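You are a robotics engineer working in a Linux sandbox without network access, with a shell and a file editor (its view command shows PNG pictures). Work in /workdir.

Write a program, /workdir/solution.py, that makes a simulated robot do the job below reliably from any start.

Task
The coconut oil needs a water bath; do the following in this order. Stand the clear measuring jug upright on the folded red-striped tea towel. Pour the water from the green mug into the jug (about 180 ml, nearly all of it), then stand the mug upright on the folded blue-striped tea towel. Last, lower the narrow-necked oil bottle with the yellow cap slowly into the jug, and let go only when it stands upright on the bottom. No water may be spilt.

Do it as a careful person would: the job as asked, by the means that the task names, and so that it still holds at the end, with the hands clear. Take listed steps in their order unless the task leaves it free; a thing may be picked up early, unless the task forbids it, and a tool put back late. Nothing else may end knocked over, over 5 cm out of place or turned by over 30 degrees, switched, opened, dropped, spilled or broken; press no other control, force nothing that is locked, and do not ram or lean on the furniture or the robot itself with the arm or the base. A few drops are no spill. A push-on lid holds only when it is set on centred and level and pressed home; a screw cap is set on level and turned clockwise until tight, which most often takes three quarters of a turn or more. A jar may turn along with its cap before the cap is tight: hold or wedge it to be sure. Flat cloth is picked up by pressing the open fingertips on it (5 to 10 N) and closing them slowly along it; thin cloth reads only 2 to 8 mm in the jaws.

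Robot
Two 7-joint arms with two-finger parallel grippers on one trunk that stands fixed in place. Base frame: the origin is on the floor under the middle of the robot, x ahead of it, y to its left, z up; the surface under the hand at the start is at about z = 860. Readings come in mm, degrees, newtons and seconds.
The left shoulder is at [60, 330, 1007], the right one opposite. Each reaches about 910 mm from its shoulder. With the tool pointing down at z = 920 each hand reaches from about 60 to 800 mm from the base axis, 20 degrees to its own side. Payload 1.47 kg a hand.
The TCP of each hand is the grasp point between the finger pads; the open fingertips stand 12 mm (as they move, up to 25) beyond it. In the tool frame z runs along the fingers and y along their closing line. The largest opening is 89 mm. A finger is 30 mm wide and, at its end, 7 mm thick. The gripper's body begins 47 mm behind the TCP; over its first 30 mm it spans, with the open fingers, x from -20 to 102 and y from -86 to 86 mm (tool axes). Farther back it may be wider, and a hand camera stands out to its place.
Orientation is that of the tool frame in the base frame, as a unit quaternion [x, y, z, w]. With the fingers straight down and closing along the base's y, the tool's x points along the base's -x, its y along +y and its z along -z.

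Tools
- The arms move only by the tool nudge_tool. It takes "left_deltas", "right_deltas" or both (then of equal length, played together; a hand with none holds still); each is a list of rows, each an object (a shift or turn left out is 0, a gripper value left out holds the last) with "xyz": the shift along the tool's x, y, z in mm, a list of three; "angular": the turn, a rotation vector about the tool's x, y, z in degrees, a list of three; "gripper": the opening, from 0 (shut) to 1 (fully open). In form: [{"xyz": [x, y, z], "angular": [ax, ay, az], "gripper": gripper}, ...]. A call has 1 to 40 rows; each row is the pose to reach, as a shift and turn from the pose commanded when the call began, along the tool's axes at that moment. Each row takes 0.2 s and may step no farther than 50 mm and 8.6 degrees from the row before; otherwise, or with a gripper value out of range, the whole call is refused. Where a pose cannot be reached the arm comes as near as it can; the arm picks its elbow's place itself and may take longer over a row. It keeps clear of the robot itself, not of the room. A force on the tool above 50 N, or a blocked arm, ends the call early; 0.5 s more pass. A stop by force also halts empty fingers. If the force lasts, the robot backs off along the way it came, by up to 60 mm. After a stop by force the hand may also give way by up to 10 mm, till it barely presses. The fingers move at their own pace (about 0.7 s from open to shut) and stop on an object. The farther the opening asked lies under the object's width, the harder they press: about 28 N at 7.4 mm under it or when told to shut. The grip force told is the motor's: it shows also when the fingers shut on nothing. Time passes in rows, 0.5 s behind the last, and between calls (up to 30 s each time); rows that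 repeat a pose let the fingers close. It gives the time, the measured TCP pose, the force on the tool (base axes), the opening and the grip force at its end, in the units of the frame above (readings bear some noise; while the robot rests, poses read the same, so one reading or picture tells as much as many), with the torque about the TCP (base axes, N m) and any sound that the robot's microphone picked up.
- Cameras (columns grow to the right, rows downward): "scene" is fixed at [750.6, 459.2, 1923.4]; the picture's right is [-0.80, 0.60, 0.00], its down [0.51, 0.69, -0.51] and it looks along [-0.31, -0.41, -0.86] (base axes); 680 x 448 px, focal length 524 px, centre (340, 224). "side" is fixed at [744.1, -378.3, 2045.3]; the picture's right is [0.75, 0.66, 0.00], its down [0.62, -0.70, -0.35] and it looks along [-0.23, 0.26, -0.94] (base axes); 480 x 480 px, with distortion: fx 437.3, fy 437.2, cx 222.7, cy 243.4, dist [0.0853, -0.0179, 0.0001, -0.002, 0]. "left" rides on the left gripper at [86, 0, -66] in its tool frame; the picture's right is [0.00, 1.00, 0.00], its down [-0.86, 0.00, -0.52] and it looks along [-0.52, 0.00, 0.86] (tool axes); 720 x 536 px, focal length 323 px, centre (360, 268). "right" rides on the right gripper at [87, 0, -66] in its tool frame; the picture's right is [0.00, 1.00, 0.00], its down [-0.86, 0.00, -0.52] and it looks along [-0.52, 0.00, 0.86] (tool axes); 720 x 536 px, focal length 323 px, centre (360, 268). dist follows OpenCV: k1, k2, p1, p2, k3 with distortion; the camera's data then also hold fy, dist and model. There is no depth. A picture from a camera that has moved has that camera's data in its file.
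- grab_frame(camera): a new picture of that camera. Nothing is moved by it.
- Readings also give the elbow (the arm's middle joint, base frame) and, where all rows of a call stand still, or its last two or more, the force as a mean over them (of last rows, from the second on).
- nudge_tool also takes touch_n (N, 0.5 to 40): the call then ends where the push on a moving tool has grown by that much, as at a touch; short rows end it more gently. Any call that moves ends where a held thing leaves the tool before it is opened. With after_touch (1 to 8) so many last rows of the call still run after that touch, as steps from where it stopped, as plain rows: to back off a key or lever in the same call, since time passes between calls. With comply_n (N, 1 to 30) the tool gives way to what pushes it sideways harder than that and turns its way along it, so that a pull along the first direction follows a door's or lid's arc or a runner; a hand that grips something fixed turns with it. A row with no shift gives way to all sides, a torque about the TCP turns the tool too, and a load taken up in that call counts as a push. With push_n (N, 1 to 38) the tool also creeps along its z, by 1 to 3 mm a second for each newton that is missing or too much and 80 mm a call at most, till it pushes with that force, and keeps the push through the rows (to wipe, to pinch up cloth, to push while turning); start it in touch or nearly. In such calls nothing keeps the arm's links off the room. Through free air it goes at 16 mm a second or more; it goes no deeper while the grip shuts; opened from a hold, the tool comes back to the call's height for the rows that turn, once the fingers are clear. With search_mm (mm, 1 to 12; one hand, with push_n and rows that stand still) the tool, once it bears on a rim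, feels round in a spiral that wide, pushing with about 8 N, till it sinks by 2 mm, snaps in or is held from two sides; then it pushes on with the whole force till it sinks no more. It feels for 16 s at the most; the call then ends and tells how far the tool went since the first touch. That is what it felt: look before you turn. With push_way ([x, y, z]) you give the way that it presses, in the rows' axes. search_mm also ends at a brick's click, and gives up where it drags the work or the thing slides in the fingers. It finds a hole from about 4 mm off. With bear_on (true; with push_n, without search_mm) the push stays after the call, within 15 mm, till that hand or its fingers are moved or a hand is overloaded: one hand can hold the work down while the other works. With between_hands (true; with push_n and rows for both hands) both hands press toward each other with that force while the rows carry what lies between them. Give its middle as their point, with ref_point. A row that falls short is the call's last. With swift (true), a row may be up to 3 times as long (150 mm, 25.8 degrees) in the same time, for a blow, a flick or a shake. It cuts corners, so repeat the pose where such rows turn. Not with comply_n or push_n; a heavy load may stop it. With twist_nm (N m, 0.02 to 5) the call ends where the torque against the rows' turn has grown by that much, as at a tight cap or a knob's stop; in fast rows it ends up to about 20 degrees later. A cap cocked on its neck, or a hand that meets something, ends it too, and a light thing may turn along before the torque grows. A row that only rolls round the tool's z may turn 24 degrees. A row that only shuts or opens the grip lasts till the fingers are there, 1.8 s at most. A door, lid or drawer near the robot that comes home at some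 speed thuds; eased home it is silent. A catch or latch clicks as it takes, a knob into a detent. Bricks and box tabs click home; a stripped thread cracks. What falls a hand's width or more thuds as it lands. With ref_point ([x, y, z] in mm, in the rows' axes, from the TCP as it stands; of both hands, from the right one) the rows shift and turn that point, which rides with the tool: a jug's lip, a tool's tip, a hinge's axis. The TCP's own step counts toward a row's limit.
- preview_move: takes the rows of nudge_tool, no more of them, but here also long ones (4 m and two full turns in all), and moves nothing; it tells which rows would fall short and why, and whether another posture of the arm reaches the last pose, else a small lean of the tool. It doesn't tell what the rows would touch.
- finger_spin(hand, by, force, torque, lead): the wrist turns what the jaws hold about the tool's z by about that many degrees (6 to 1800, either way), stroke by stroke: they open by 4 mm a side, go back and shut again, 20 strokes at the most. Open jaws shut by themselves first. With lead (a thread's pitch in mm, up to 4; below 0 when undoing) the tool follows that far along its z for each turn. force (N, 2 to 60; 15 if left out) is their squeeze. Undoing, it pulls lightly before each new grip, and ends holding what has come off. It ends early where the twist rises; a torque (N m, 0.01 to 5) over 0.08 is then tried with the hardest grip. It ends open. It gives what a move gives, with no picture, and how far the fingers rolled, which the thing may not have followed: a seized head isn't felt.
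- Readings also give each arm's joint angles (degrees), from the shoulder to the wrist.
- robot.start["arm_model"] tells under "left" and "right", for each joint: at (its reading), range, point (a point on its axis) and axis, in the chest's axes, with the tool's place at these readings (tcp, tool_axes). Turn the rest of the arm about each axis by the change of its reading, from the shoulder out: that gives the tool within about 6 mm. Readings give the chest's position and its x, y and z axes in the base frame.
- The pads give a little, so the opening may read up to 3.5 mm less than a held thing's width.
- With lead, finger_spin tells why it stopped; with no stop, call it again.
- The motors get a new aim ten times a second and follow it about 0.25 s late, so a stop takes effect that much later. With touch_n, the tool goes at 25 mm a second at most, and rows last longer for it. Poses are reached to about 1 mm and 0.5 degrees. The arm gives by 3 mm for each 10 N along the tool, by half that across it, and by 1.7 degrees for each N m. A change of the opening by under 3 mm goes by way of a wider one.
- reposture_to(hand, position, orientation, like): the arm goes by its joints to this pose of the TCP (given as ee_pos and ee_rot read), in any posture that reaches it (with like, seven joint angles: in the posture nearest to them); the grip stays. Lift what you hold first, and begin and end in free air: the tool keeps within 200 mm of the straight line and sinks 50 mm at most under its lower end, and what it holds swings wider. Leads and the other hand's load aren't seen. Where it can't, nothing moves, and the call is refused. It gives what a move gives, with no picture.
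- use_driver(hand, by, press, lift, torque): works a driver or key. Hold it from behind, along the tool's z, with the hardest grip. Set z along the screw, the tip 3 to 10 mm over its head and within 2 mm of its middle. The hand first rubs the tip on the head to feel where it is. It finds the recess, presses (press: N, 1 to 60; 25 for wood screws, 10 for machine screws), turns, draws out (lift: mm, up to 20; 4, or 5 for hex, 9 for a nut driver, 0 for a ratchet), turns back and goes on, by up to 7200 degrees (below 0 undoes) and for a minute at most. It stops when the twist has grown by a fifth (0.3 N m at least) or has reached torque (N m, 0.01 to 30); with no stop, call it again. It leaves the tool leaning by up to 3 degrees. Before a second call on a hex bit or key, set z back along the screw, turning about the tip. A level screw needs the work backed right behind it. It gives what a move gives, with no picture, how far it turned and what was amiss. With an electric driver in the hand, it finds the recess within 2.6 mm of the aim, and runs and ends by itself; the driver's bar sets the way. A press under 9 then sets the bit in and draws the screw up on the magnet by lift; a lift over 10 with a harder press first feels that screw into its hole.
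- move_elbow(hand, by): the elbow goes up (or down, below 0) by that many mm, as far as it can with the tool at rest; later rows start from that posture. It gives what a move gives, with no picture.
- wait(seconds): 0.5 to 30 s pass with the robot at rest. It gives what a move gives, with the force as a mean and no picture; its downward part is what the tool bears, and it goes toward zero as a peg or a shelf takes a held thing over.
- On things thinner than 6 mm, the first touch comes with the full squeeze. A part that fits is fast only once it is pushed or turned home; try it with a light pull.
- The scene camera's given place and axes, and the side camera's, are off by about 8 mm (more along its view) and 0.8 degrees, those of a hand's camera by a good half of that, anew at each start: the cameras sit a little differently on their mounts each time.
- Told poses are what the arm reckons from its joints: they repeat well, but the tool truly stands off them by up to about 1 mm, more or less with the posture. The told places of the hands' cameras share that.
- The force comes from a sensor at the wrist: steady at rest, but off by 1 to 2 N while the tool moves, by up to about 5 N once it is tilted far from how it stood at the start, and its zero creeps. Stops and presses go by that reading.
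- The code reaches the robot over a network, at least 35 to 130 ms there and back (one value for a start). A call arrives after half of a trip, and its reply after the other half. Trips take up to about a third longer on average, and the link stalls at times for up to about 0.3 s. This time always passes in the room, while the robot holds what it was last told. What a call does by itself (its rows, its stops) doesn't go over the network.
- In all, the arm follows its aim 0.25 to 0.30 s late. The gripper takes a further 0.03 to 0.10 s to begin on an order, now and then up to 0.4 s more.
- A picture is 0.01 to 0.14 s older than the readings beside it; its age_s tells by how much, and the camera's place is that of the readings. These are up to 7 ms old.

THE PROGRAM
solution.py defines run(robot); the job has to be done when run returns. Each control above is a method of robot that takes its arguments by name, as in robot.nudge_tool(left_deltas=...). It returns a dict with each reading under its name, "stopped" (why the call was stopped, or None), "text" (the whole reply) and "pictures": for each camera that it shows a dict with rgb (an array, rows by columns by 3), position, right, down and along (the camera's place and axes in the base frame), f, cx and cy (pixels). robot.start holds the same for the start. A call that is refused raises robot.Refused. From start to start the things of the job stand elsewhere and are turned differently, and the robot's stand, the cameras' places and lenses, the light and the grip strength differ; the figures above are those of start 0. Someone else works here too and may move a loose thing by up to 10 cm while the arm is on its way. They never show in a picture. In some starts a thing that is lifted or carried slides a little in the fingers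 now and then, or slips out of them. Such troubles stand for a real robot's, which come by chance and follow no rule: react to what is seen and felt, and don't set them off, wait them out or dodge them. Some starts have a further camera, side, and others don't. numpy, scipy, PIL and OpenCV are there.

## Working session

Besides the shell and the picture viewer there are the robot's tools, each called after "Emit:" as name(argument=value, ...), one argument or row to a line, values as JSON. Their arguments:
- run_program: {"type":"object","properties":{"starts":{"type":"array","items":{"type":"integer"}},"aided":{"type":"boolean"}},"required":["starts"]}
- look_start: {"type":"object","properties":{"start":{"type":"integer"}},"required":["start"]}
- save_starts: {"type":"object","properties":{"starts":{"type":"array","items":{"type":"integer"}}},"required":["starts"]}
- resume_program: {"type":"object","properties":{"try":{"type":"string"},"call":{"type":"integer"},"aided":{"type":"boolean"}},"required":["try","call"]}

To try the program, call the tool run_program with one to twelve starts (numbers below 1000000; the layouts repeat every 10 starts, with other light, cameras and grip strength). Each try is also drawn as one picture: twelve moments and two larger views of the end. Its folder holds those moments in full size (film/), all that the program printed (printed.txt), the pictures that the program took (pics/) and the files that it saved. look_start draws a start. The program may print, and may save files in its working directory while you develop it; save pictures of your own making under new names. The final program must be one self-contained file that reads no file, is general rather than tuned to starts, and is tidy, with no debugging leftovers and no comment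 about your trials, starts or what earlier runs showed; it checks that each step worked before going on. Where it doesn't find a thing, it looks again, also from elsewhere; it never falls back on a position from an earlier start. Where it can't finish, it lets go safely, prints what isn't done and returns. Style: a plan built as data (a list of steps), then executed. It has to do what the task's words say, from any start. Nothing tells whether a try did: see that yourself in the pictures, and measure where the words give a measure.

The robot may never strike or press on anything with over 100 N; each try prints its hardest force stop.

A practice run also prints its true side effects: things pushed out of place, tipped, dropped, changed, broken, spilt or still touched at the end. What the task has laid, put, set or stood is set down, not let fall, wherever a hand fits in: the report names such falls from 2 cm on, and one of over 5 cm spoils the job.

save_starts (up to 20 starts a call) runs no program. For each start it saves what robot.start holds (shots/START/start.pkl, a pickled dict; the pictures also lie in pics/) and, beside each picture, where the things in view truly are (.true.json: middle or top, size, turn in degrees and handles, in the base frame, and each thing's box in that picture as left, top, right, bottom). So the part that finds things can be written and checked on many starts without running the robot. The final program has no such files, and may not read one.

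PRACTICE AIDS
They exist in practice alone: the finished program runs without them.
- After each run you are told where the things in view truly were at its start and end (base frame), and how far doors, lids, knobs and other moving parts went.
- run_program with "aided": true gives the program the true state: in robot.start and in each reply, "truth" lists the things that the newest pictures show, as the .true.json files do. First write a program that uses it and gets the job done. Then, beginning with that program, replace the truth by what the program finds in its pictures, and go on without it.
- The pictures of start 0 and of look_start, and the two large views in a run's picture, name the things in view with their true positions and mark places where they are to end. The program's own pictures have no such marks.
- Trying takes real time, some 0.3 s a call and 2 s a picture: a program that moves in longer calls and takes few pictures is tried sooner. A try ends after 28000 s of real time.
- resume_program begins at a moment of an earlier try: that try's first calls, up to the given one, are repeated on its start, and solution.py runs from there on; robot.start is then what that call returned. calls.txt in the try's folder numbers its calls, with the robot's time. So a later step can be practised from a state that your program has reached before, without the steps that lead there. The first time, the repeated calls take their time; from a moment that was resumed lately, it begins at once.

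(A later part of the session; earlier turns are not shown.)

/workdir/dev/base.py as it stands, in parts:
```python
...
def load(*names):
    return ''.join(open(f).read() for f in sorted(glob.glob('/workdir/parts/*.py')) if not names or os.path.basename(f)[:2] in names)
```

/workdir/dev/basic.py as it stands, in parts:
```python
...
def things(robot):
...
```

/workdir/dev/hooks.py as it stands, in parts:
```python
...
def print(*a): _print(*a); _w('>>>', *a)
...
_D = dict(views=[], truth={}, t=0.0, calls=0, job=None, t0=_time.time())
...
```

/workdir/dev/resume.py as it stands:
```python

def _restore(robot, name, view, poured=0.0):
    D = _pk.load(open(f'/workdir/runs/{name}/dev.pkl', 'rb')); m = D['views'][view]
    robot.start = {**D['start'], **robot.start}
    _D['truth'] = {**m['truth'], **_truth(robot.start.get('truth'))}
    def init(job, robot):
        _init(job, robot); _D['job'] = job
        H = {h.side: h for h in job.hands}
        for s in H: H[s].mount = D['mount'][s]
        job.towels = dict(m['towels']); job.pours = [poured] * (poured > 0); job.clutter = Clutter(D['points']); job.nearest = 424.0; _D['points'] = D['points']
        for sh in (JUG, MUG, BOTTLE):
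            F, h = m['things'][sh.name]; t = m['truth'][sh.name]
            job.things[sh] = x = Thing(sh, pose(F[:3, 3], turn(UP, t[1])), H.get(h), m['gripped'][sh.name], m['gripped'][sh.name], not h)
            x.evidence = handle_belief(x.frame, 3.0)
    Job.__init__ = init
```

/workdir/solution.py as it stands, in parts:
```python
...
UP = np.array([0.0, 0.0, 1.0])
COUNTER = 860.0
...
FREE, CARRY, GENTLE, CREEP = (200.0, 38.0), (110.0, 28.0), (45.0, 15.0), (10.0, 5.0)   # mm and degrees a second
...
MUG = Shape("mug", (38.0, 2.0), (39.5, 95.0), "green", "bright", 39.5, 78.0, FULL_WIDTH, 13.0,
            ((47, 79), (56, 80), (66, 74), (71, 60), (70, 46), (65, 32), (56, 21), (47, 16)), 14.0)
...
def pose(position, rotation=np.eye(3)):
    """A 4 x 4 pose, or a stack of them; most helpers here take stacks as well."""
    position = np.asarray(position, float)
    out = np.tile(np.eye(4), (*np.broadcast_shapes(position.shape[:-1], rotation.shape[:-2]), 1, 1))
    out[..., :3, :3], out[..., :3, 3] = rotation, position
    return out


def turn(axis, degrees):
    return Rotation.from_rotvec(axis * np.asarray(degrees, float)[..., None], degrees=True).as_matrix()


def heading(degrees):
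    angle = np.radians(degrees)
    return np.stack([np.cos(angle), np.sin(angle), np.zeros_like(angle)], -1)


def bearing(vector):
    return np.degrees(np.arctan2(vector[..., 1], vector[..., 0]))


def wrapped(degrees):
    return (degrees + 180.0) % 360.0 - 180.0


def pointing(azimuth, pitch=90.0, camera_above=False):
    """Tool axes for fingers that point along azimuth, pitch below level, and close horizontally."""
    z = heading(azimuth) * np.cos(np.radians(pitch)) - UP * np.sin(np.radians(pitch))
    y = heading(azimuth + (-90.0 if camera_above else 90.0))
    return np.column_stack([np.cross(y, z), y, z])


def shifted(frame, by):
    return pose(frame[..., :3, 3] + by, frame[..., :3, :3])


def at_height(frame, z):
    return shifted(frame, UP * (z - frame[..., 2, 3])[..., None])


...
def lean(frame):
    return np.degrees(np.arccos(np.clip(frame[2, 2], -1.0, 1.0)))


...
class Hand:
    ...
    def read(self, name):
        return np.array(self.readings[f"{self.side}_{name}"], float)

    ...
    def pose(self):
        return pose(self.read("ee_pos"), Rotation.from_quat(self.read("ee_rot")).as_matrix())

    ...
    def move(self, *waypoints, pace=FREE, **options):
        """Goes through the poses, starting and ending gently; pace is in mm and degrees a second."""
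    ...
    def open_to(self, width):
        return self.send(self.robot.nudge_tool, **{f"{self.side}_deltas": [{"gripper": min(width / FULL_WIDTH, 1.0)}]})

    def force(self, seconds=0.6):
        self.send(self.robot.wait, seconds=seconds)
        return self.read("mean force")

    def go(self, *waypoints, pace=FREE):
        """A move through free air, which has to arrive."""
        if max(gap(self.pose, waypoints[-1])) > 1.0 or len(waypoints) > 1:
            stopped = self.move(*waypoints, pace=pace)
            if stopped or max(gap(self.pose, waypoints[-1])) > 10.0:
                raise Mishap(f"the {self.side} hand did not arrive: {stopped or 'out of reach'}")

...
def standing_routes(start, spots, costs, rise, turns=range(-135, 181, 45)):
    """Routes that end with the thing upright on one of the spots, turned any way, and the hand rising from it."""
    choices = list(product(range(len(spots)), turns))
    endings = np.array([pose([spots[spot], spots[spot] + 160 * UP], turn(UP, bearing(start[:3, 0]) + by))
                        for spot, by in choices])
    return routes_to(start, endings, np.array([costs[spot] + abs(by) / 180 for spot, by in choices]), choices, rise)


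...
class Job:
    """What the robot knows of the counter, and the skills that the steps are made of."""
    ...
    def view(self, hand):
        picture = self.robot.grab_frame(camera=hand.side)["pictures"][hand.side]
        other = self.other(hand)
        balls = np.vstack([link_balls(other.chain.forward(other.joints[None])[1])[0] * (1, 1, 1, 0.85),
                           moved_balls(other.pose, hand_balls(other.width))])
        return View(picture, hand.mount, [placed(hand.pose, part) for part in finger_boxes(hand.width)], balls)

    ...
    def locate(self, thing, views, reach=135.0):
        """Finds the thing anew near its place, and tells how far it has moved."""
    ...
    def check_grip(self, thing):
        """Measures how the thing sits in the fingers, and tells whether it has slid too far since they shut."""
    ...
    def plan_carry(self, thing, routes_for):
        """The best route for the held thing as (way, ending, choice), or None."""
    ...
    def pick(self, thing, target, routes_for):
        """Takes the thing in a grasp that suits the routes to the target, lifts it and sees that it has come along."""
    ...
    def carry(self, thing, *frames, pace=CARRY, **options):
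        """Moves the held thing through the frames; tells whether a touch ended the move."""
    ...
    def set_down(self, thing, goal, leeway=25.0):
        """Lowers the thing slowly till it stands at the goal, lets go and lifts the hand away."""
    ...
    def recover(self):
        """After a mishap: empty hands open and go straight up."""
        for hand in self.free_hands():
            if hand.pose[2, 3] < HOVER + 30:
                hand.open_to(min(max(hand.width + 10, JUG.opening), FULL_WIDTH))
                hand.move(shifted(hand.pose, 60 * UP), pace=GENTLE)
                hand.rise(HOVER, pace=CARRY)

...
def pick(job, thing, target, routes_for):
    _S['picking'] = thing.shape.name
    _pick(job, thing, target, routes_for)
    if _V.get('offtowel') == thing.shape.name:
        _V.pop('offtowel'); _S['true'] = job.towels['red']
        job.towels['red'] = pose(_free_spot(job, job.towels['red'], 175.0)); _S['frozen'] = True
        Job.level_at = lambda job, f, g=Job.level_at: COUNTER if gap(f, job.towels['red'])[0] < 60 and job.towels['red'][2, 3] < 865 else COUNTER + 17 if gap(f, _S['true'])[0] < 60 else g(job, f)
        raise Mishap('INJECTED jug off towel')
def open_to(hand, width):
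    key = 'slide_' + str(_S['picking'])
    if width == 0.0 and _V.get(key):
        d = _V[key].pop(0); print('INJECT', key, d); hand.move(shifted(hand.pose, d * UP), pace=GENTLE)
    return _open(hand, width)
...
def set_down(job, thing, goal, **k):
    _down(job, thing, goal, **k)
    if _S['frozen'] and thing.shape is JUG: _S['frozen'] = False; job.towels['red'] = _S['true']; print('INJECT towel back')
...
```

View /workdir/viz/a.png

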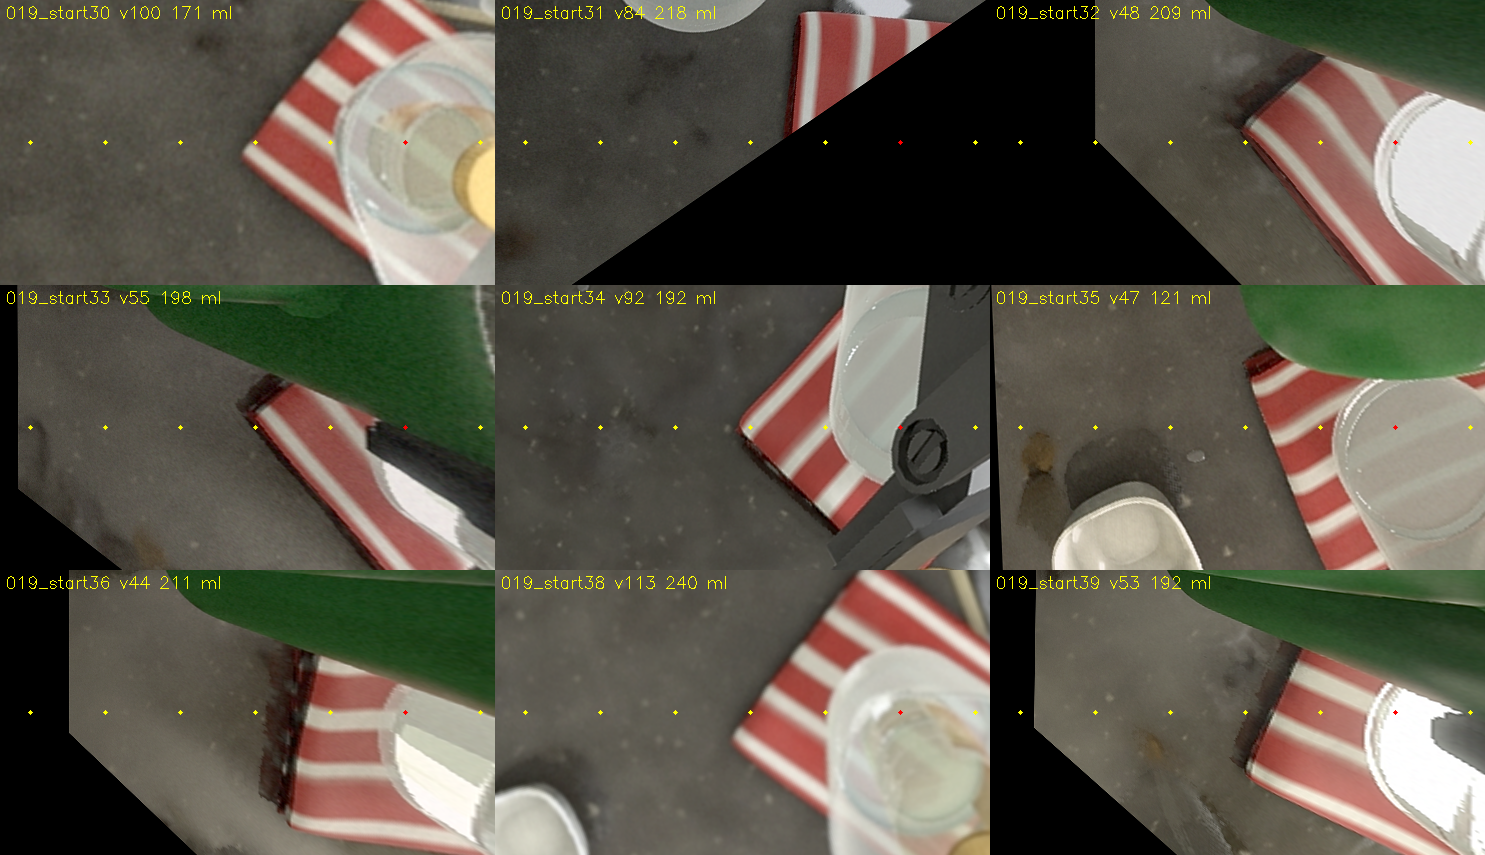

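```bash
cd /workdir && sed -n 50,100p runs/019_start35/log.txt | cut -c1-200; grep -n "closed\|grasp" runs/018_start28/log.txt runs/019_start38/log.txt runs/019_start39/log.txt| cut -c1-200
```

```text
[124s #78 v29] STEP pour the mug's water into the jug 
[139s #86 v31] spot mug [ 520.8 -568.8  860. ] yaw 0 0.75 ERR [0.8 0.3 0. ]
[139s #86 v31] scores 0.50 0.01 
[139s #86 v31] handle mug [ 520.8 -568.8  860. ] yaw -47 ERR [0.8 0.3 0. ] yaw 0
[139s #86 v31] spot jug [ 434.9 -136.4  877. ] yaw 0 0.77 ERR [ 0. -1.  0.]
[139s #86 v31] spot mug [ 520.7 -568.7  860. ] yaw 0 0.75 ERR [0.7 0.4 0. ]
[139s #86 v31] spot bottle [730.  -98.3 860. ] yaw 0 0.69 ERR [-0.  -1.3  0. ]
[139s #86 v31] towel red [ 425. -128.  877.] yaw 0 0.31 ERR [-9. 10. 18.]
[139s #86 v31] towel blue [470. 322. 877.] yaw 24 0.08 ERR [ 31. -99.  18.]
[139s #86 v31] grasp right mug 16 8.54 [ 520.8 -568.8  928.2] az 119 pitch 65 (np.float64(165.00000000000003), 140, 40.0) 
[149s #91 v32] spot mug [ 519.8 -569.   860. ] yaw 0 0.63 ERR [-0.2  0.1  0. ]
[149s #91 v32] scores 0.50 0.02 
[149s #91 v32] handle mug [ 519.8 -569.   860. ] yaw -47 ERR [-0.2  0.1  0. ] yaw 0
[153s #94 v33] spot mug [ 519.8 -568.7  860. ] yaw 0 0.55 ERR [-0.2  0.4  0. ]
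[153s #94 v33] scores 0.38 0.01 
[153s #94 v33] handle mug [ 519.8 -568.7  860. ] yaw -47 ERR [-0.2  0.4  0. ] yaw 0
[158s #96 v33] closed 78.90 27.6 [-0.3 -0.1  0.3] [ 0.  -0.1 -0. ] 
[161s #97 v33] carried False 78.90 mug foot [ 520. -569.  907.] tilt 0 | true-est [-0.5 -0.2 -0.2] tilt 0 
[161s #98 v34] grip mug foot [ 520. -568.  907.] tilt 1 | true-est [-0.7  0.1  0.1] tilt 0 0.95 (np.float64(0.6545253643763098), np.float64(0.9398415787165213)) 
[161s #100 v36] spot jug [ 434.  -134.9  877. ] yaw 0 0.73 ERR [-0.9  0.5  0. ]
[161s #100 v36] spot bottle [729.6 -98.3 860. ] yaw 0 0.70 ERR [-0.4 -1.3  0. ]
[161s #100 v36] towel red [ 428. -128.  877.] yaw 0 0.31 ERR [-6. 10. 18.]
[161s #100 v36] towel blue [563. 364. 877.] yaw 84 0.09 ERR [124. -57.  18.]
[161s #100 v36] spot jug [ 434.  -134.9  877. ] yaw 0 0.73 ERR [-0.9  0.5  0. ]
[161s #100 v36] scores 0.43 0.08 
[161s #100 v36] handle jug [ 434.  -134.9  877. ] yaw 117 ERR [-0.9  0.5  0. ] yaw 0
[161s #100 v36] carry 8.40 (np.float64(165.00000000000003), 160, 40.0) 907.00 
[167s #101 v36] carried False 78.90 mug foot [ 499. -313. 1052.] tilt 0 | true-est [-0.1 -0.2 -0.1] tilt 1 
[167s #102 v37] grip mug foot [ 498. -313. 1051.] tilt 0 | true-est [ 0.4 -0.4  0.1] tilt 1 0.94 (np.float64(0.2319258320944198), np.float64(1.3065013862667065)) 
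[170s #103 v37] carried False 78.90 mug foot [ 485. -153. 1053.] tilt 0 | true-est [ 0.1 -0.6  0.6] tilt 2 
[170s #105 v39] spot jug [ 434.9 -135.3  877. ] yaw 0 0.76 ERR [0.1 0.  0. ]
[170s #105 v39] scores 0.44 0.07 
[170s #105 v39] handle jug [ 434.9 -135.3  877. ] yaw 117 ERR [0.1 0.  0. ] yaw 0
[170s #106 v40] grip mug foot [ 485. -153. 1053.] tilt 1 | true-est [-0.4 -0.4  0.9] tilt 2 0.95 (np.float64(1.0815731318713853), np.float64(2.371251587554221)) 
[172s #107 v40] carried False 78.90 mug foot [ 487. -154. 1049.] tilt 0 | true-est [ 0.1 -0.2  0.4] tilt 3 
[177s #109 v40] carried False 78.90 mug foot [ 525. -168. 1062.] tilt 30 | true-est [-0.8  0.  -0.7] tilt 31 
[177s #110 v41] grip mug foot [ 524. -168. 1061.] tilt 28 | true-est [-0.6 -0.   0.1] tilt 31 0.96 (np.float64(1.1904948259034072), np.float64(4.175590039101596)) 
[177s #111 v42] spot jug [ 434.  -134.9  877. ] yaw 0 0.78 ERR [-0.8  0.5  0. ]
[177s #111 v42] scores 0.44 0.07 
[177s #111 v42] handle jug [ 434.  -134.9  877. ] yaw 117 ERR [-0.8  0.5  0. ] yaw 0
[178s #112 v42] carried False 78.90 mug foot [ 526. -168. 1063.] tilt 30 | true-est [-1.2  0.1 -0.6] tilt 32 
[181s #113 v42] carried False 78.90 mug foot [ 522. -167. 1129.] tilt 108 | true-est [ 11.5  -3.  -41.5] tilt 57 
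[182s #115 v43] grip mug foot [ 522. -167. 1129.] tilt 108 | true-est [ 11.4  -2.9 -41.5] tilt 57 0.54 (np.float64(1.1904948259034072), np.float64(4.175590039101596)) 
[190s #117 v43] carried False 77.90 mug foot [ 486. -154. 1074.] tilt 2 | true-est [-30.7  12.7  -1.5] tilt 38 
[193s #118 v43] poured [np.float64(121.30479102956173)] 108.12 
[193s #119 v44] grip mug foot [ 485. -154. 1074.] tilt 2 | true-est [-30.6  12.8  -2.2] tilt 38 0.59 (np.float64(1.1904948259034072), np.float64(4.175590039101596)) 
[197s #120 v44] carried False 77.90 mug foot [ 498. -312.  906.] tilt 0 | true-est [-26.8  13.1  -3.8] tilt 33 
[197s #120 v44] STEP pour the mug's water into the jug 
[197s #122 v46] spot jug [ 434.7 -135.3  877. ] yaw 0 0.53 ERR [-0.1  0.   0. ]
[197s #122 v46] spot bottle [729.9 -98.2 860. ] yaw 0 0.57 ERR [-0.1 -1.2  0. ]
[197s #122 v46] towel red [ 431. -131.  877.] yaw 0 0.38 ERR [-3.  7. 18.]
runs/018_start28/log.txt:22:[83s #46 v18] grasp left jug 16 0.40 [402.  156.8 982. ] az 149 pitch 86 (0, 0) 
runs/018_start28/log.txt:29:[101s #56 v20] closed 6.10 22.4 [0.4 0.2 0.4] [-0.   0.1  0. ] 
runs/018_start28/log.txt:59:[147s #88 v31] grasp right mug 16 6.95 [ 373.7 -492.2  932.6] az 36 pitch 55 (np.float64(180.0), 160, 26.0) 
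runs/018_start28/log.txt:66:[168s #98 v33] closed 77.10 23.2 [-0.4 -1.8 -0.6] [ 0.2 -0.1  0.1] 
runs/018_start28/log.txt:119:[252s #143 v49] grasp left mug 16 0.72 [508.7   2.7 919. ] az 160 pitch 90 (0, 0) 
runs/018_start28/log.txt:126:[270s #152 v51] closed 77.10 22.3 [2.3 0.8 2.1] [-0.  0. -0.] 
runs/018_start28/log.txt:154:[311s #183 v62] grasp right bottle 15 10.04 [ 730.7  -98.9 1064. ] az 165 pitch 65 (0, 0) 
runs/018_start28/log.txt:157:[327s #193 v64] closed 33.90 23.3 [-0.3 -0.7  0.3] [ 0.1 -0.   0. ] 
runs/019_start38/log.txt:23:[82s #46 v18] grasp left jug 16 0.40 [403.3 155.8 982. ] az 149 pitch 86 (0, 0) 
runs/019_start38/log.txt:30:[101s #57 v20] closed 5.90 22.7 [0.1 0.  0.3] [-0.  0.  0.] 
runs/019_start38/log.txt:59:[143s #87 v31] grasp right mug 16 7.08 [ 375.1 -491.5  932.6] az 35 pitch 55 (np.float64(180.0), 160, 26.0) 
runs/019_start38/log.txt:66:[163s #97 v33] closed 77.60 23.0 [ 1.7 -0.9 -0.4] [0.1 0.2 0.2] 
runs/019_start38/log.txt:89:[202s #122 v38] grasp right jug 16 0.35 [ 343.7 -175.3  999. ] az -30 pitch 86 (0, 0) 
runs/019_start38/log.txt:96:[217s #131 v40] closed 5.60 22.0 [ 0.7 -0.9  0.2] [ 0.1  0.1 -0. ] 
runs/019_start38/log.txt:130:[274s #174 v55] grasp right jug 16 0.37 [386.4  -6.1 982. ] az -30 pitch 86 (0, 0) 
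runs/019_start38/log.txt:137:[291s #184 v57] closed 5.60 22.6 [ 0.5 -1.1  0. ] [ 0.2  0.1 -0. ] 
runs/019_start38/log.txt:167:[328s #213 v68] grasp right mug 16 6.45 [ 438.5 -490.3  932.6] az 36 pitch 55 (np.float64(180.0), 160, 26.0) 
runs/019_start38/log.txt:174:[349s #223 v70] closed 77.30 22.7 [ 2.3 -1.4 -0.8] [0.2 0.2 0.2] 
runs/019_start38/log.txt:228:[426s #271 v87] grasp left mug 16 0.65 [506.9   0.1 919. ] az 160 pitch 90 (0, 0) 
runs/019_start38/log.txt:235:[446s #282 v89] closed 76.70 22.6 [-0.8 -2.   2.8] [-0.1 -0.1 -0. ] 
runs/019_start38/log.txt:263:[488s #313 v100] grasp right bottle 12 9.63 [ 731.5 -100.1 1064. ] az 150 pitch 50 (0, 0) 
runs/019_start38/log.txt:266:[506s #324 v102] closed 33.90 22.9 [ 1.2  1.6 -0.9] [-0.2  0.  -0.2] 
runs/019_start39/log.txt:23:[79s #46 v18] grasp left jug 16 0.41 [376.5 190.1 982. ] az 54 pitch 86 (0, 0) 
runs/019_start39/log.txt:30:[96s #56 v20] closed 6.10 20.1 [0.2 0.2 0.2] [0. 0. 0.] 
runs/019_start39/log.txt:74:[147s #98 v40] grasp right mug 16 5.52 [ 485.1 -407.4  932.6] az 159 pitch 55 (np.float64(180.0), 140, 26.0) 
runs/019_start39/log.txt:81:[165s #107 v42] closed 77.20 21.2 [0.  0.1 0.5] [-0.1 -0.   0. ] 
runs/019_start39/log.txt:133:[247s #155 v58] grasp left mug 16 0.40 [421.2 176.5 923.1] az 141 pitch 75 (0, 0) 
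runs/019_start39/log.txt:151:[274s #172 v62] grasp left mug 16 1.71 [370.9  95.3 923.1] az -69 pitch 75 (0, 0) 
runs/019_start39/log.txt:158:[296s #182 v64] closed 77.50 20.6 [ 0.   0.  -0.4] [ 0. -0. -0.] 
runs/019_start39/log.txt:201:[353s #226 v84] grasp right bottle 16 2.34 [ 600.4   38.3 1064. ] az -150 pitch 65 (0, 0) 
runs/019_start39/log.txt:204:[369s #236 v86] closed 34.30 20.7 [-0.5  0.2  0.1] [-0.  -0.1 -0. ] 
```

```bash
cd /workdir && head -20 dev/faults.py; cat exp/variants.txt; sed -n 70,82p runs/019_start35/calls.txt | cut -c1-200; sed -n 110,116p runs/019_start35/calls.txt | cut -c1-600; cat dev/base.py dev/rv.py
```

```text
# ---- fault injection (dev only)
import os as _os
def _ticket():
    for n in range(1000):
        try: _os.mkdir(f'/workdir/exp/tickets/{n}'); return n
        except FileExistsError: pass
_VARS = eval(open('/workdir/exp/variants.txt').read())
_V = dict(_VARS[_ticket() % len(_VARS)]); print('VARIANT', _V)
_S = dict(picking=None, frozen=False)
_pick, _open, _glance, _ltowel, _down, _carry = Job.pick, Hand.open_to, Job.glance, Job.locate_towel, Job.set_down, Job.plan_carry
def _free_spot(job, near, dist):
    spots = np.array([near[:3, 3] * (1, 1, 0) + COUNTER * UP + dist * heading(float(a)) for a in range(0, 360, 15)])
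    room = job.rehearsal(job.hands[0], 0.0, JUG).room(np.column_stack([spots + 30 * UP, np.zeros(len(spots))]))
    return spots[np.argmax(np.where(spots[:, 0] > 370, room, -1))]
def pick(job, thing, target, routes_for):
    _S['picking'] = thing.shape.name
    _pick(job, thing, target, routes_for)
    if _V.get('offtowel') == thing.shape.name:
        _V.pop('offtowel'); _S['true'] = job.towels['red']
[dict(slide_jug=[25], slide_bottle=[14]), dict(slide_jug=[60], slide_bottle=[45]), dict(offtowel='bottle'), dict(offtowel='mug'),
 dict(towel_red=(20,85,0), towel_blue=(-60,-70,0)), dict(towel_red=(30,-45,0), towel_blue=(20,35,0), slide_mug=[10,0,55]), dict(giveup='mug'), dict(giveup='bottle', slide_jug=[9]),
 dict(slide_jug=[36], slide_bottle=[8], slide_mug=[11, 11]), dict(offtowel='bottle', slide_mug=[60])]
70 115.6 s nudge_tool
71 116.8 s wait
72 117.9 s wait
73 118.0 s grab_frame
74 119.0 s nudge_tool
75 121.9 s nudge_tool
76 123.5 s nudge_tool
77 123.6 s grab_frame
78 123.7 s grab_frame
79 128.2 s nudge_tool
80 129.7 s reposture_to
81 130.9 s wait
82 135.7 s nudge_tool
110 176.7 s grab_frame
111 176.9 s grab_frame
112 178.5 s nudge_tool
113 181.0 s nudge_tool
114 182.1 s wait
115 182.2 s grab_frame
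116 184.8 s wait
import glob, pickle, os
def load(*names):
    return ''.join(open(f).read() for f in sorted(glob.glob('/workdir/parts/*.py')) if not names or os.path.basename(f)[:2] in names)
# exec after load(): views of a run
import pickle, glob, json, os
def run_views(run):
    D = pickle.load(open(f'/workdir/runs/{run}/dev.pkl', 'rb'))
    files = sorted(f for f in glob.glob(f'/workdir/runs/{run}/pics/*.png') if not os.path.basename(f).startswith('000_'))
    files.sort(key=lambda f: int(os.path.basename(f).split('_')[0]))
    assert len(files) == len(D['views']), (len(files), len(D['views']))
    def get(i):
        m = D['views'][i]
        pic = dict(m['picture'], rgb=cv2.imread(files[i])[..., ::-1])
        v = View(pic, D['mount'][m['side']], m['boxes'], m['balls']); v.meta = m; v.file = files[i]
        return v
    return D, get
def draw(v, shape, frame, col=(0, 255, 255), im=None, up=1):
    if im is None: im = cv2.resize(v.rgb[..., ::-1], None, fx=up, fy=up, interpolation=cv2.INTER_CUBIC).copy()
    for c in (shape.foot, shape.rim):
        for p in (v.project(placed(frame, circle(*c, 40))) + .5) * up: cv2.circle(im, (int(p[0]), int(p[1])), 1, col, -1)
    if shape.handle:
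        for p in (v.project(placed(frame, shape.handle_line)) + .5) * up: cv2.circle(im, (int(p[0]), int(p[1])), 1, col, -1)
    return im
```

```bash
cd /workdir && cat > dev/swingtest.py <<'EOF'

_hooked = run
def _test(robot):
    job = Job(robot); mug = job.things[MUG]
    global grasps_for
    real = grasps_for
    def here(start, _): return standing_routes(start, [start[:3, 3]], [0.0], 30.0, turns=[0])
    job.pick(mug, mug.frame, here); hand = mug.holder
    spot = np.array(SPOT)
    # stand it so that the handle points to the arm
    for az, pitch, deeper in TESTS:
        try:
            if mug.holder:
                want = AZ - az
                r = job.plan_carry(mug, lambda s, _: standing_routes(s, [spot], [0.0], 30.0, turns=[wrapped(want - bearing(s[:3, 0]))]))
                if r is None: print('no route'); r = job.plan_carry(mug, lambda s, _: standing_routes(s, [spot], [0.0], 30.0))
                job.carry(mug, *r[0]); job.check_grip(mug); job.set_down(mug, r[1][0])
            d = min((41 - 39.5 * np.cos(np.radians(pitch))) / np.sin(np.radians(pitch)), 36.0) + deeper
            job.locate(mug, [job.view(hand)])
            g = pose(UP * (95 - d), pointing(float(az), float(pitch)))
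            hand.go(at_height(mug.frame @ g, hand.pose[2, 3])); hand.go(shifted(mug.frame @ g, 60 * UP))
            job.locate(mug, [job.view(hand)])
            hand.go(shifted(mug.frame @ g, 60 * UP), pace=GENTLE); hand.go(mug.frame @ g, pace=GENTLE); hand.open_to(0.0)
            w = hand.width; mug.holder = hand; mug.in_hand = mug.gripped = np.linalg.inv(g)
            job.carry(mug, at_height(mug.now, COUNTER + 70), pace=GENTLE)
            T0 = hand.pose; a = bearing(np.cross(T0[:3, 1], UP))
            def tl(t): return pose(T0[:3, 3], turn(heading(a + 90.0), t) @ T0[:3, :3])
            out = []
            hand.move(tl(15.), tl(30.), tl(45.), pace=CARRY); out.append(_D['truth']['mug'][2]); tq = hand.read('ft_torque')
            hand.force(4.0); job.view(hand); out.append(_D['truth']['mug'][2])
            hand.move(T0, pace=CARRY); job.check_grip(mug); out.append(_D['truth']['mug'][2])
            print('TEST', az, pitch, deeper, 'width', w, 'tilt at 45, after wait, back', out, tq, 'est', round(lean(mug.now)))
        except Mishap as e:
            print('mishap', e); job.recover()
def run(robot):
    global _run
    _restore(robot, RUN, VIEW); _run = _test
    _hooked(robot)
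RUN, VIEW, SPOT, AZ = '019_start35', 29, (455., -345., 860.), 100.0
TESTS = [(180, 55, 0), (165, 55, 0), (180, 65, 0), (165, 65, 0), (180, 45, 0), (180, 55, 3), (150, 55, 0), (180, 90, 0), (172, 55, 0)]
EOF
cat parts/*.py dev/hooks.py dev/resume.py dev/swingtest.py > solution.py; python3 -c "import ast;ast.parse(open('solution.py').read())"
```

```text
(no output)
```

Emit:
resume_program(
  try="019_start35",
  call=78,
  aided=true,
)

```text
start 35: the program ran to its end; ended at 435 s after 186 calls; force stops 4, the hardest at 68 N; side effects: none; picture: runs/020_start35/film.png
truly, at the start (base frame, mm): measuring jug middle [385.0, 155.0, 932.0], turned 119.0 degrees; folded tea towel middle [433.0, -137.0, 868.0], turned 93.0 degrees; mug middle [533.0, -583.0, 907.0], turned -47.0 degrees; folded tea towel middle [439.0, 421.0, 868.0], turned 95.0 degrees; oil bottle middle [730.0, -97.0, 960.0], turned -86.0 degrees; jug top [392.0, 142.0, 864.0], turned 119.0 degrees
truly, at the end (base frame, mm): measuring jug middle [428.0, -122.0, 949.0], turned 117.0 degrees; folded tea towel middle [434.0, -138.0, 868.0], turned 93.0 degrees; mug middle [459.0, -349.0, 907.0], turned -78.0 degrees; folded tea towel middle [439.0, 421.0, 868.0], turned 95.0 degrees; oil bottle middle [730.0, -97.0, 960.0], turned -86.0 degrees; jug top [434.0, -135.0, 881.0], turned 117.0 degrees; tea cup middle [737.0, -212.0, 1068.0], turned -176.0 degrees; juice glass middle [758.0, -312.0, 977.0], turned -86.0 degrees; glass mug middle [762.0, -428.0, 985.0], turned -98.0 degrees; small dip bowl middle [625.0, -136.0, 879.0], turned -84.0 degrees; tea cup middle [748.0, -199.0, 968.0], turned -176.0 degrees; oil bottle cap middle [730.0, -97.0, 1055.0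], turned -86.0 degrees; dinner plate middle [825.0, -313.0, 1195.0], turned -44.0 degrees; glass plate middle [826.0, -335.0, 1190.0], turned -51.0 degrees; dinner plate middle [824.0, -292.0, 1195.0], turned -38.0 degrees; steel plate middle [827.0, -351.0, 1191.0], turned -62.0 degrees
TEST 180 55 0 width 77.2 tilt at 45, after wait, back [43, 43, 3] [ 0.1  0.1 -0. ] est 1
TEST 165 55 0 width 79.2 tilt at 45, after wait, back [27, 27, 18] [ 0.   0.1 -0. ] est 16
TEST 180 65 0 width 77.2 tilt at 45, after wait, back [44, 44, 1] [ 0.   0.1 -0.1] est 2
TEST 165 65 0 width 78.9 tilt at 45, after wait, back [29, 29, 16] [-0.1  0.1 -0.1] est 13
mishap the mug slipped out of the fingers
mishap the right hand did not arrive: stopped in row 8 (right hand): the force on the tool passed its limit at 68 N (the readings are from after the stop); the commanded pose is now the measured one
mishap the right hand did not arrive: stopped in row 9 (right hand): the force on the tool passed its limit at 61 N (the readings are from after the stop); the commanded pose is now the measured one
mishap the right hand did not arrive: stopped in row 7 (right hand): the force on the tool passed its limit at 62 N (the readings are from after the stop); the commanded pose is now the measured one
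mishap the right hand did not arrive: stopped in row 8 (right hand): the force on the tool passed its limit at 62 N (the readings are from after the stop); the commanded pose is now the measured one
real 1105 cpu 7 MB 197
```

```bash
cd /workdir && grep -n -A32 "TEST 165 65" runs/020_start35/log.txt | cut -c1-230; grep -h "closed 7" runs/01[3589]*/log.txt | awk '{print $5}' | sort | uniq -c
```

```text
90:>>> TEST 165 65 0 width 78.9 tilt at 45, after wait, back [29, 29, 16] [-0.1  0.1 -0.1] est 13
91-[337s #125 v29] carry 0.34 (0, np.float64(-14.906754034713572)) 932.16 
92-[340s #126 v29] carried False 78.90 mug foot [ 454. -345.  931.] tilt 0 | true-est [-0.1  1.7  0.1] tilt 3 
93-[340s #127 v30] grip mug foot [ 454. -346.  932.] tilt 1 | true-est [-0.   2.4 -0.2] tilt 3 0.92 (np.float64(4.18831795110701), np.float64(12.551241549204585)) 
94-[342s #128 v30] carried False 78.90 mug foot [ 455. -345.  932.] tilt 0 | true-est [-0.1  2.8 -0.2] tilt 3 
95-[346s #130 v30] carried False 78.90 mug foot [ 455. -345.  870.] tilt 0 | true-est [ 0.6  3.3 -0.7] tilt 3 
96-   STOP #132 stopped in row 8 (right hand): touch
97-[351s #133 v30] carried True 78.90 mug foot [ 456. -345.  861.] tilt 0 | true-est [ 0.4  3.  -0.6] tilt 3 
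98-[352s #135 v31] grip mug foot [ 456. -345.  861.] tilt 0 | true-est [ 0.4  2.6 -0.6] tilt 3 0.92 (np.float64(4.6126985353210825), np.float64(12.514277033508266)) 
99-[352s #135 v31] down 1.01 True 
100-[358s #139 v32] spot mug [ 455.4 -339.9  860. ] yaw 0 0.70 ERR [0.  0.5 0. ]
101-[358s #139 v32] scores 0.46 0.01 
102-[358s #139 v32] handle mug [ 455.4 -339.9  860. ] yaw -80 ERR [0.  0.5 0. ] yaw -0
103-[362s #142 v33] spot mug [ 455.7 -338.5  860. ] yaw 0 0.43 ERR [0.4 1.8 0. ]
104-[362s #142 v33] scores 0.46 0.01 
105-[362s #142 v33] handle mug [ 455.7 -338.5  860. ] yaw -80 ERR [0.4 1.8 0. ] yaw -0
106-   STOP #146 stopped in row 11 (right hand): the held thing left the tool; the commanded pose is now the measured one
107-[372s #147 v33] carried True 0.00 mug foot [ 456. -338.  926.] tilt 0 | true-est [ -0.1   8.7 -66.6] tilt 0 
108->>> mishap the mug slipped out of the fingers
109-[378s #151 v34] spot mug [ 454.1 -328.9  860. ] yaw 0 0.71 ERR [0.7 0.9 0. ]
110-[378s #151 v34] scores 0.52 0.01 
111-[378s #151 v34] handle mug [ 454.1 -328.9  860. ] yaw -80 ERR [0.7 0.9 0. ] yaw -6
112-[382s #154 v35] spot mug [ 454.1 -329.   860. ] yaw 0 0.49 ERR [0.7 0.9 0. ]
113-[382s #154 v35] scores 0.52 0.03 
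114-[382s #154 v35] handle mug [ 454.1 -329.   860. ] yaw -80 ERR [0.7 0.9 0. ] yaw -6
115-   NOTE #156 stops so far 1, the hardest at 68 N
116-   STOP #156 stopped in row 8 (right hand): the force on the tool passed its limit at 68 N (the readings are from after the stop); the commanded pose is now the measured one
117->>> mishap the right hand did not arrive: stopped in row 8 (right hand): the force on the tool passed its limit at 68 N (the readings are from after the stop); the commanded pose is now the measured one
118-   NOTE #157 stops so far 1, the hardest at 68 N
119-   NOTE #158 stops so far 1, the hardest at 68 N
120-   NOTE #159 stops so far 1, the hardest at 68 N
121-[392s #160 v36] spot mug [ 455.1 -329.8  860. ] yaw 0 0.83 ERR [ 1.  -1.2  0. ]
122-[392s #160 v36] scores 0.52 0.03 
      4 76.70
      5 76.80
      1 76.90
     13 77.10
     16 77.20
      6 77.30
      1 77.40
      7 77.50
      2 77.60
      1 77.70
      2 78.00
      1 78.30
      2 78.40
      4 78.80
      3 78.90
```

View /workdir/runs/020_start35/film.png

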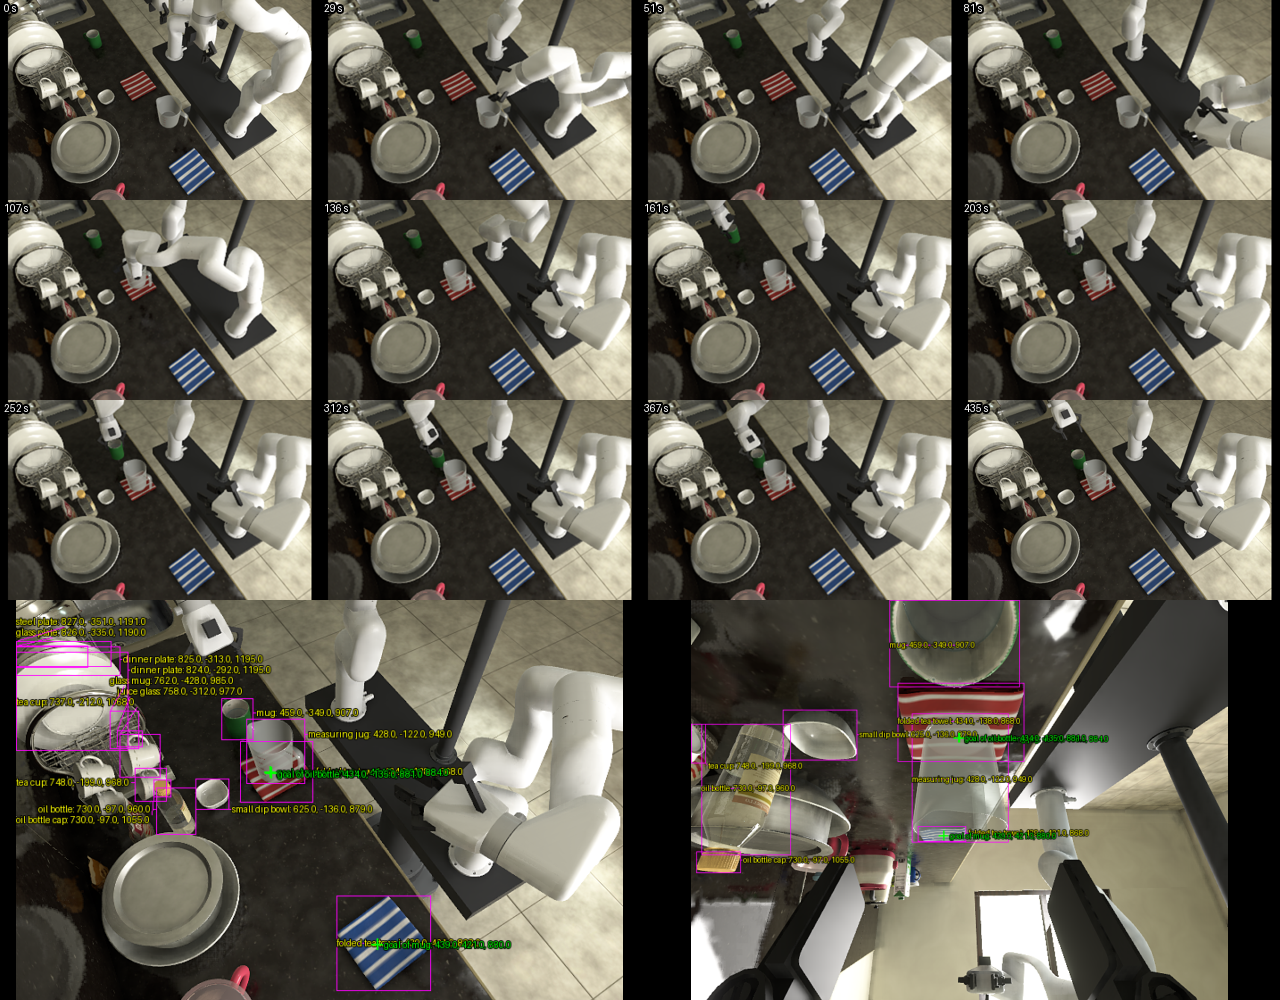

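```bash
cd /workdir && python3 - <<'EOF'
import sys; sys.path[:0]=['/workdir','/workdir/dev']
import pickle,glob,numpy as np
np.set_printoptions(precision=0,suppress=True,linewidth=200)
for d in sorted(glob.glob('runs/018_*'),key=lambda s:s[-1]):
    D=pickle.load(open(d+'/dev.pkl','rb')); t=D['views'][16]['truth']
    print(d[-7:], *[f"{k} {t[k][0][:2]} {t[k][1]:.0f} |" for k in ('jug','red','mug','blue','bottle')], np.array(D['start']['chest position']), len(D['points']))
print(D['start'].keys())
EOF
nproc; free -g; ls exp/*.py | xargs grep -l "plan_grasp"
```

```text
start10 jug [476.  88.] 162 | red [ 390. -186.] -29 | mug [ 531. -532.] -74 | blue [513. 342.] 121 | bottle [ 730. -147.] -86 | [  -0.   -0. 1007.] 377934
start21 jug [591. 103.] -91 | red [ 460. -182.] 94 | mug [ 423. -517.] 140 | blue [549. 308.] 151 | bottle [659. -60.] -13 | [  -0.   -0. 1007.] 354211
start12 jug [428. 121.] 88 | red [ 425. -177.] 179 | mug [ 445. -488.] 109 | blue [498. 428.] -39 | bottle [730. -97.] -86 | [  -0.    0. 1007.] 370119
start13 jug [471. 131.] 166 | red [ 445. -191.] -20 | mug [ 407. -501.] -115 | blue [493. 360.] -13 | bottle [730. -97.] -86 | [  -0.    0. 1007.] 389482
start14 jug [470. 138.] -166 | red [381. -67.] 77 | mug [ 382. -445.] -133 | blue [480. 357.] 144 | bottle [564. -25.] -40 | [  -0.   -0. 1007.] 333136
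start25 jug [392. 142.] 119 | red [ 433. -137.] 93 | mug [ 520. -569.] -47 | blue [439. 421.] 95 | bottle [730. -97.] -86 | [   0.   -0. 1007.] 348221
start26 jug [497.  75.] 160 | red [ 429. -170.] 23 | mug [ 377. -492.] 55 | blue [499. 366.] -93 | bottle [730. -97.] -86 | [   0.    0. 1007.] 374222
start27 jug [439.  91.] 127 | red [ 398. -182.] 45 | mug [ 510. -482.] -104 | blue [426. 333.] 175 | bottle [ 730. -147.] -86 | [   0.   -0. 1007.] 372135
start28 jug [373. 109.] 104 | red [ 370. -127.] 33 | mug [ 376. -492.] -144 | blue [419. 373.] 128 | bottle [730. -97.] -86 | [   0.   -0. 1007.] 345068
start29 jug [423. 156.] 99 | red [446. -94.] -156 | mug [ 485. -409.] -22 | blue [500. 401.] -136 | bottle [602.  40.] 21 | [  -0.   -0. 1007.] 354199
dict_keys(['stopped', 'text', 'time_s', 'left_ee_pos', 'left_ee_rot', 'left_wrist_force', 'left_ft_torque', 'left_width', 'left_grip_force', 'left_joint angles', 'left_elbow', 'right_ee_pos', 'right_ee_rot', 'right_wrist_force', 'right_ft_torque', 'right_width', 'right_grip_force', 'right_joint angles', 'right_elbow', 'chest position', 'chest axes', 'truth', 'arm_model'])
2
               total        used        free      shared  buff/cache   available
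Mem:               3           0           3           0           0           3
Swap:              0           0           0
```

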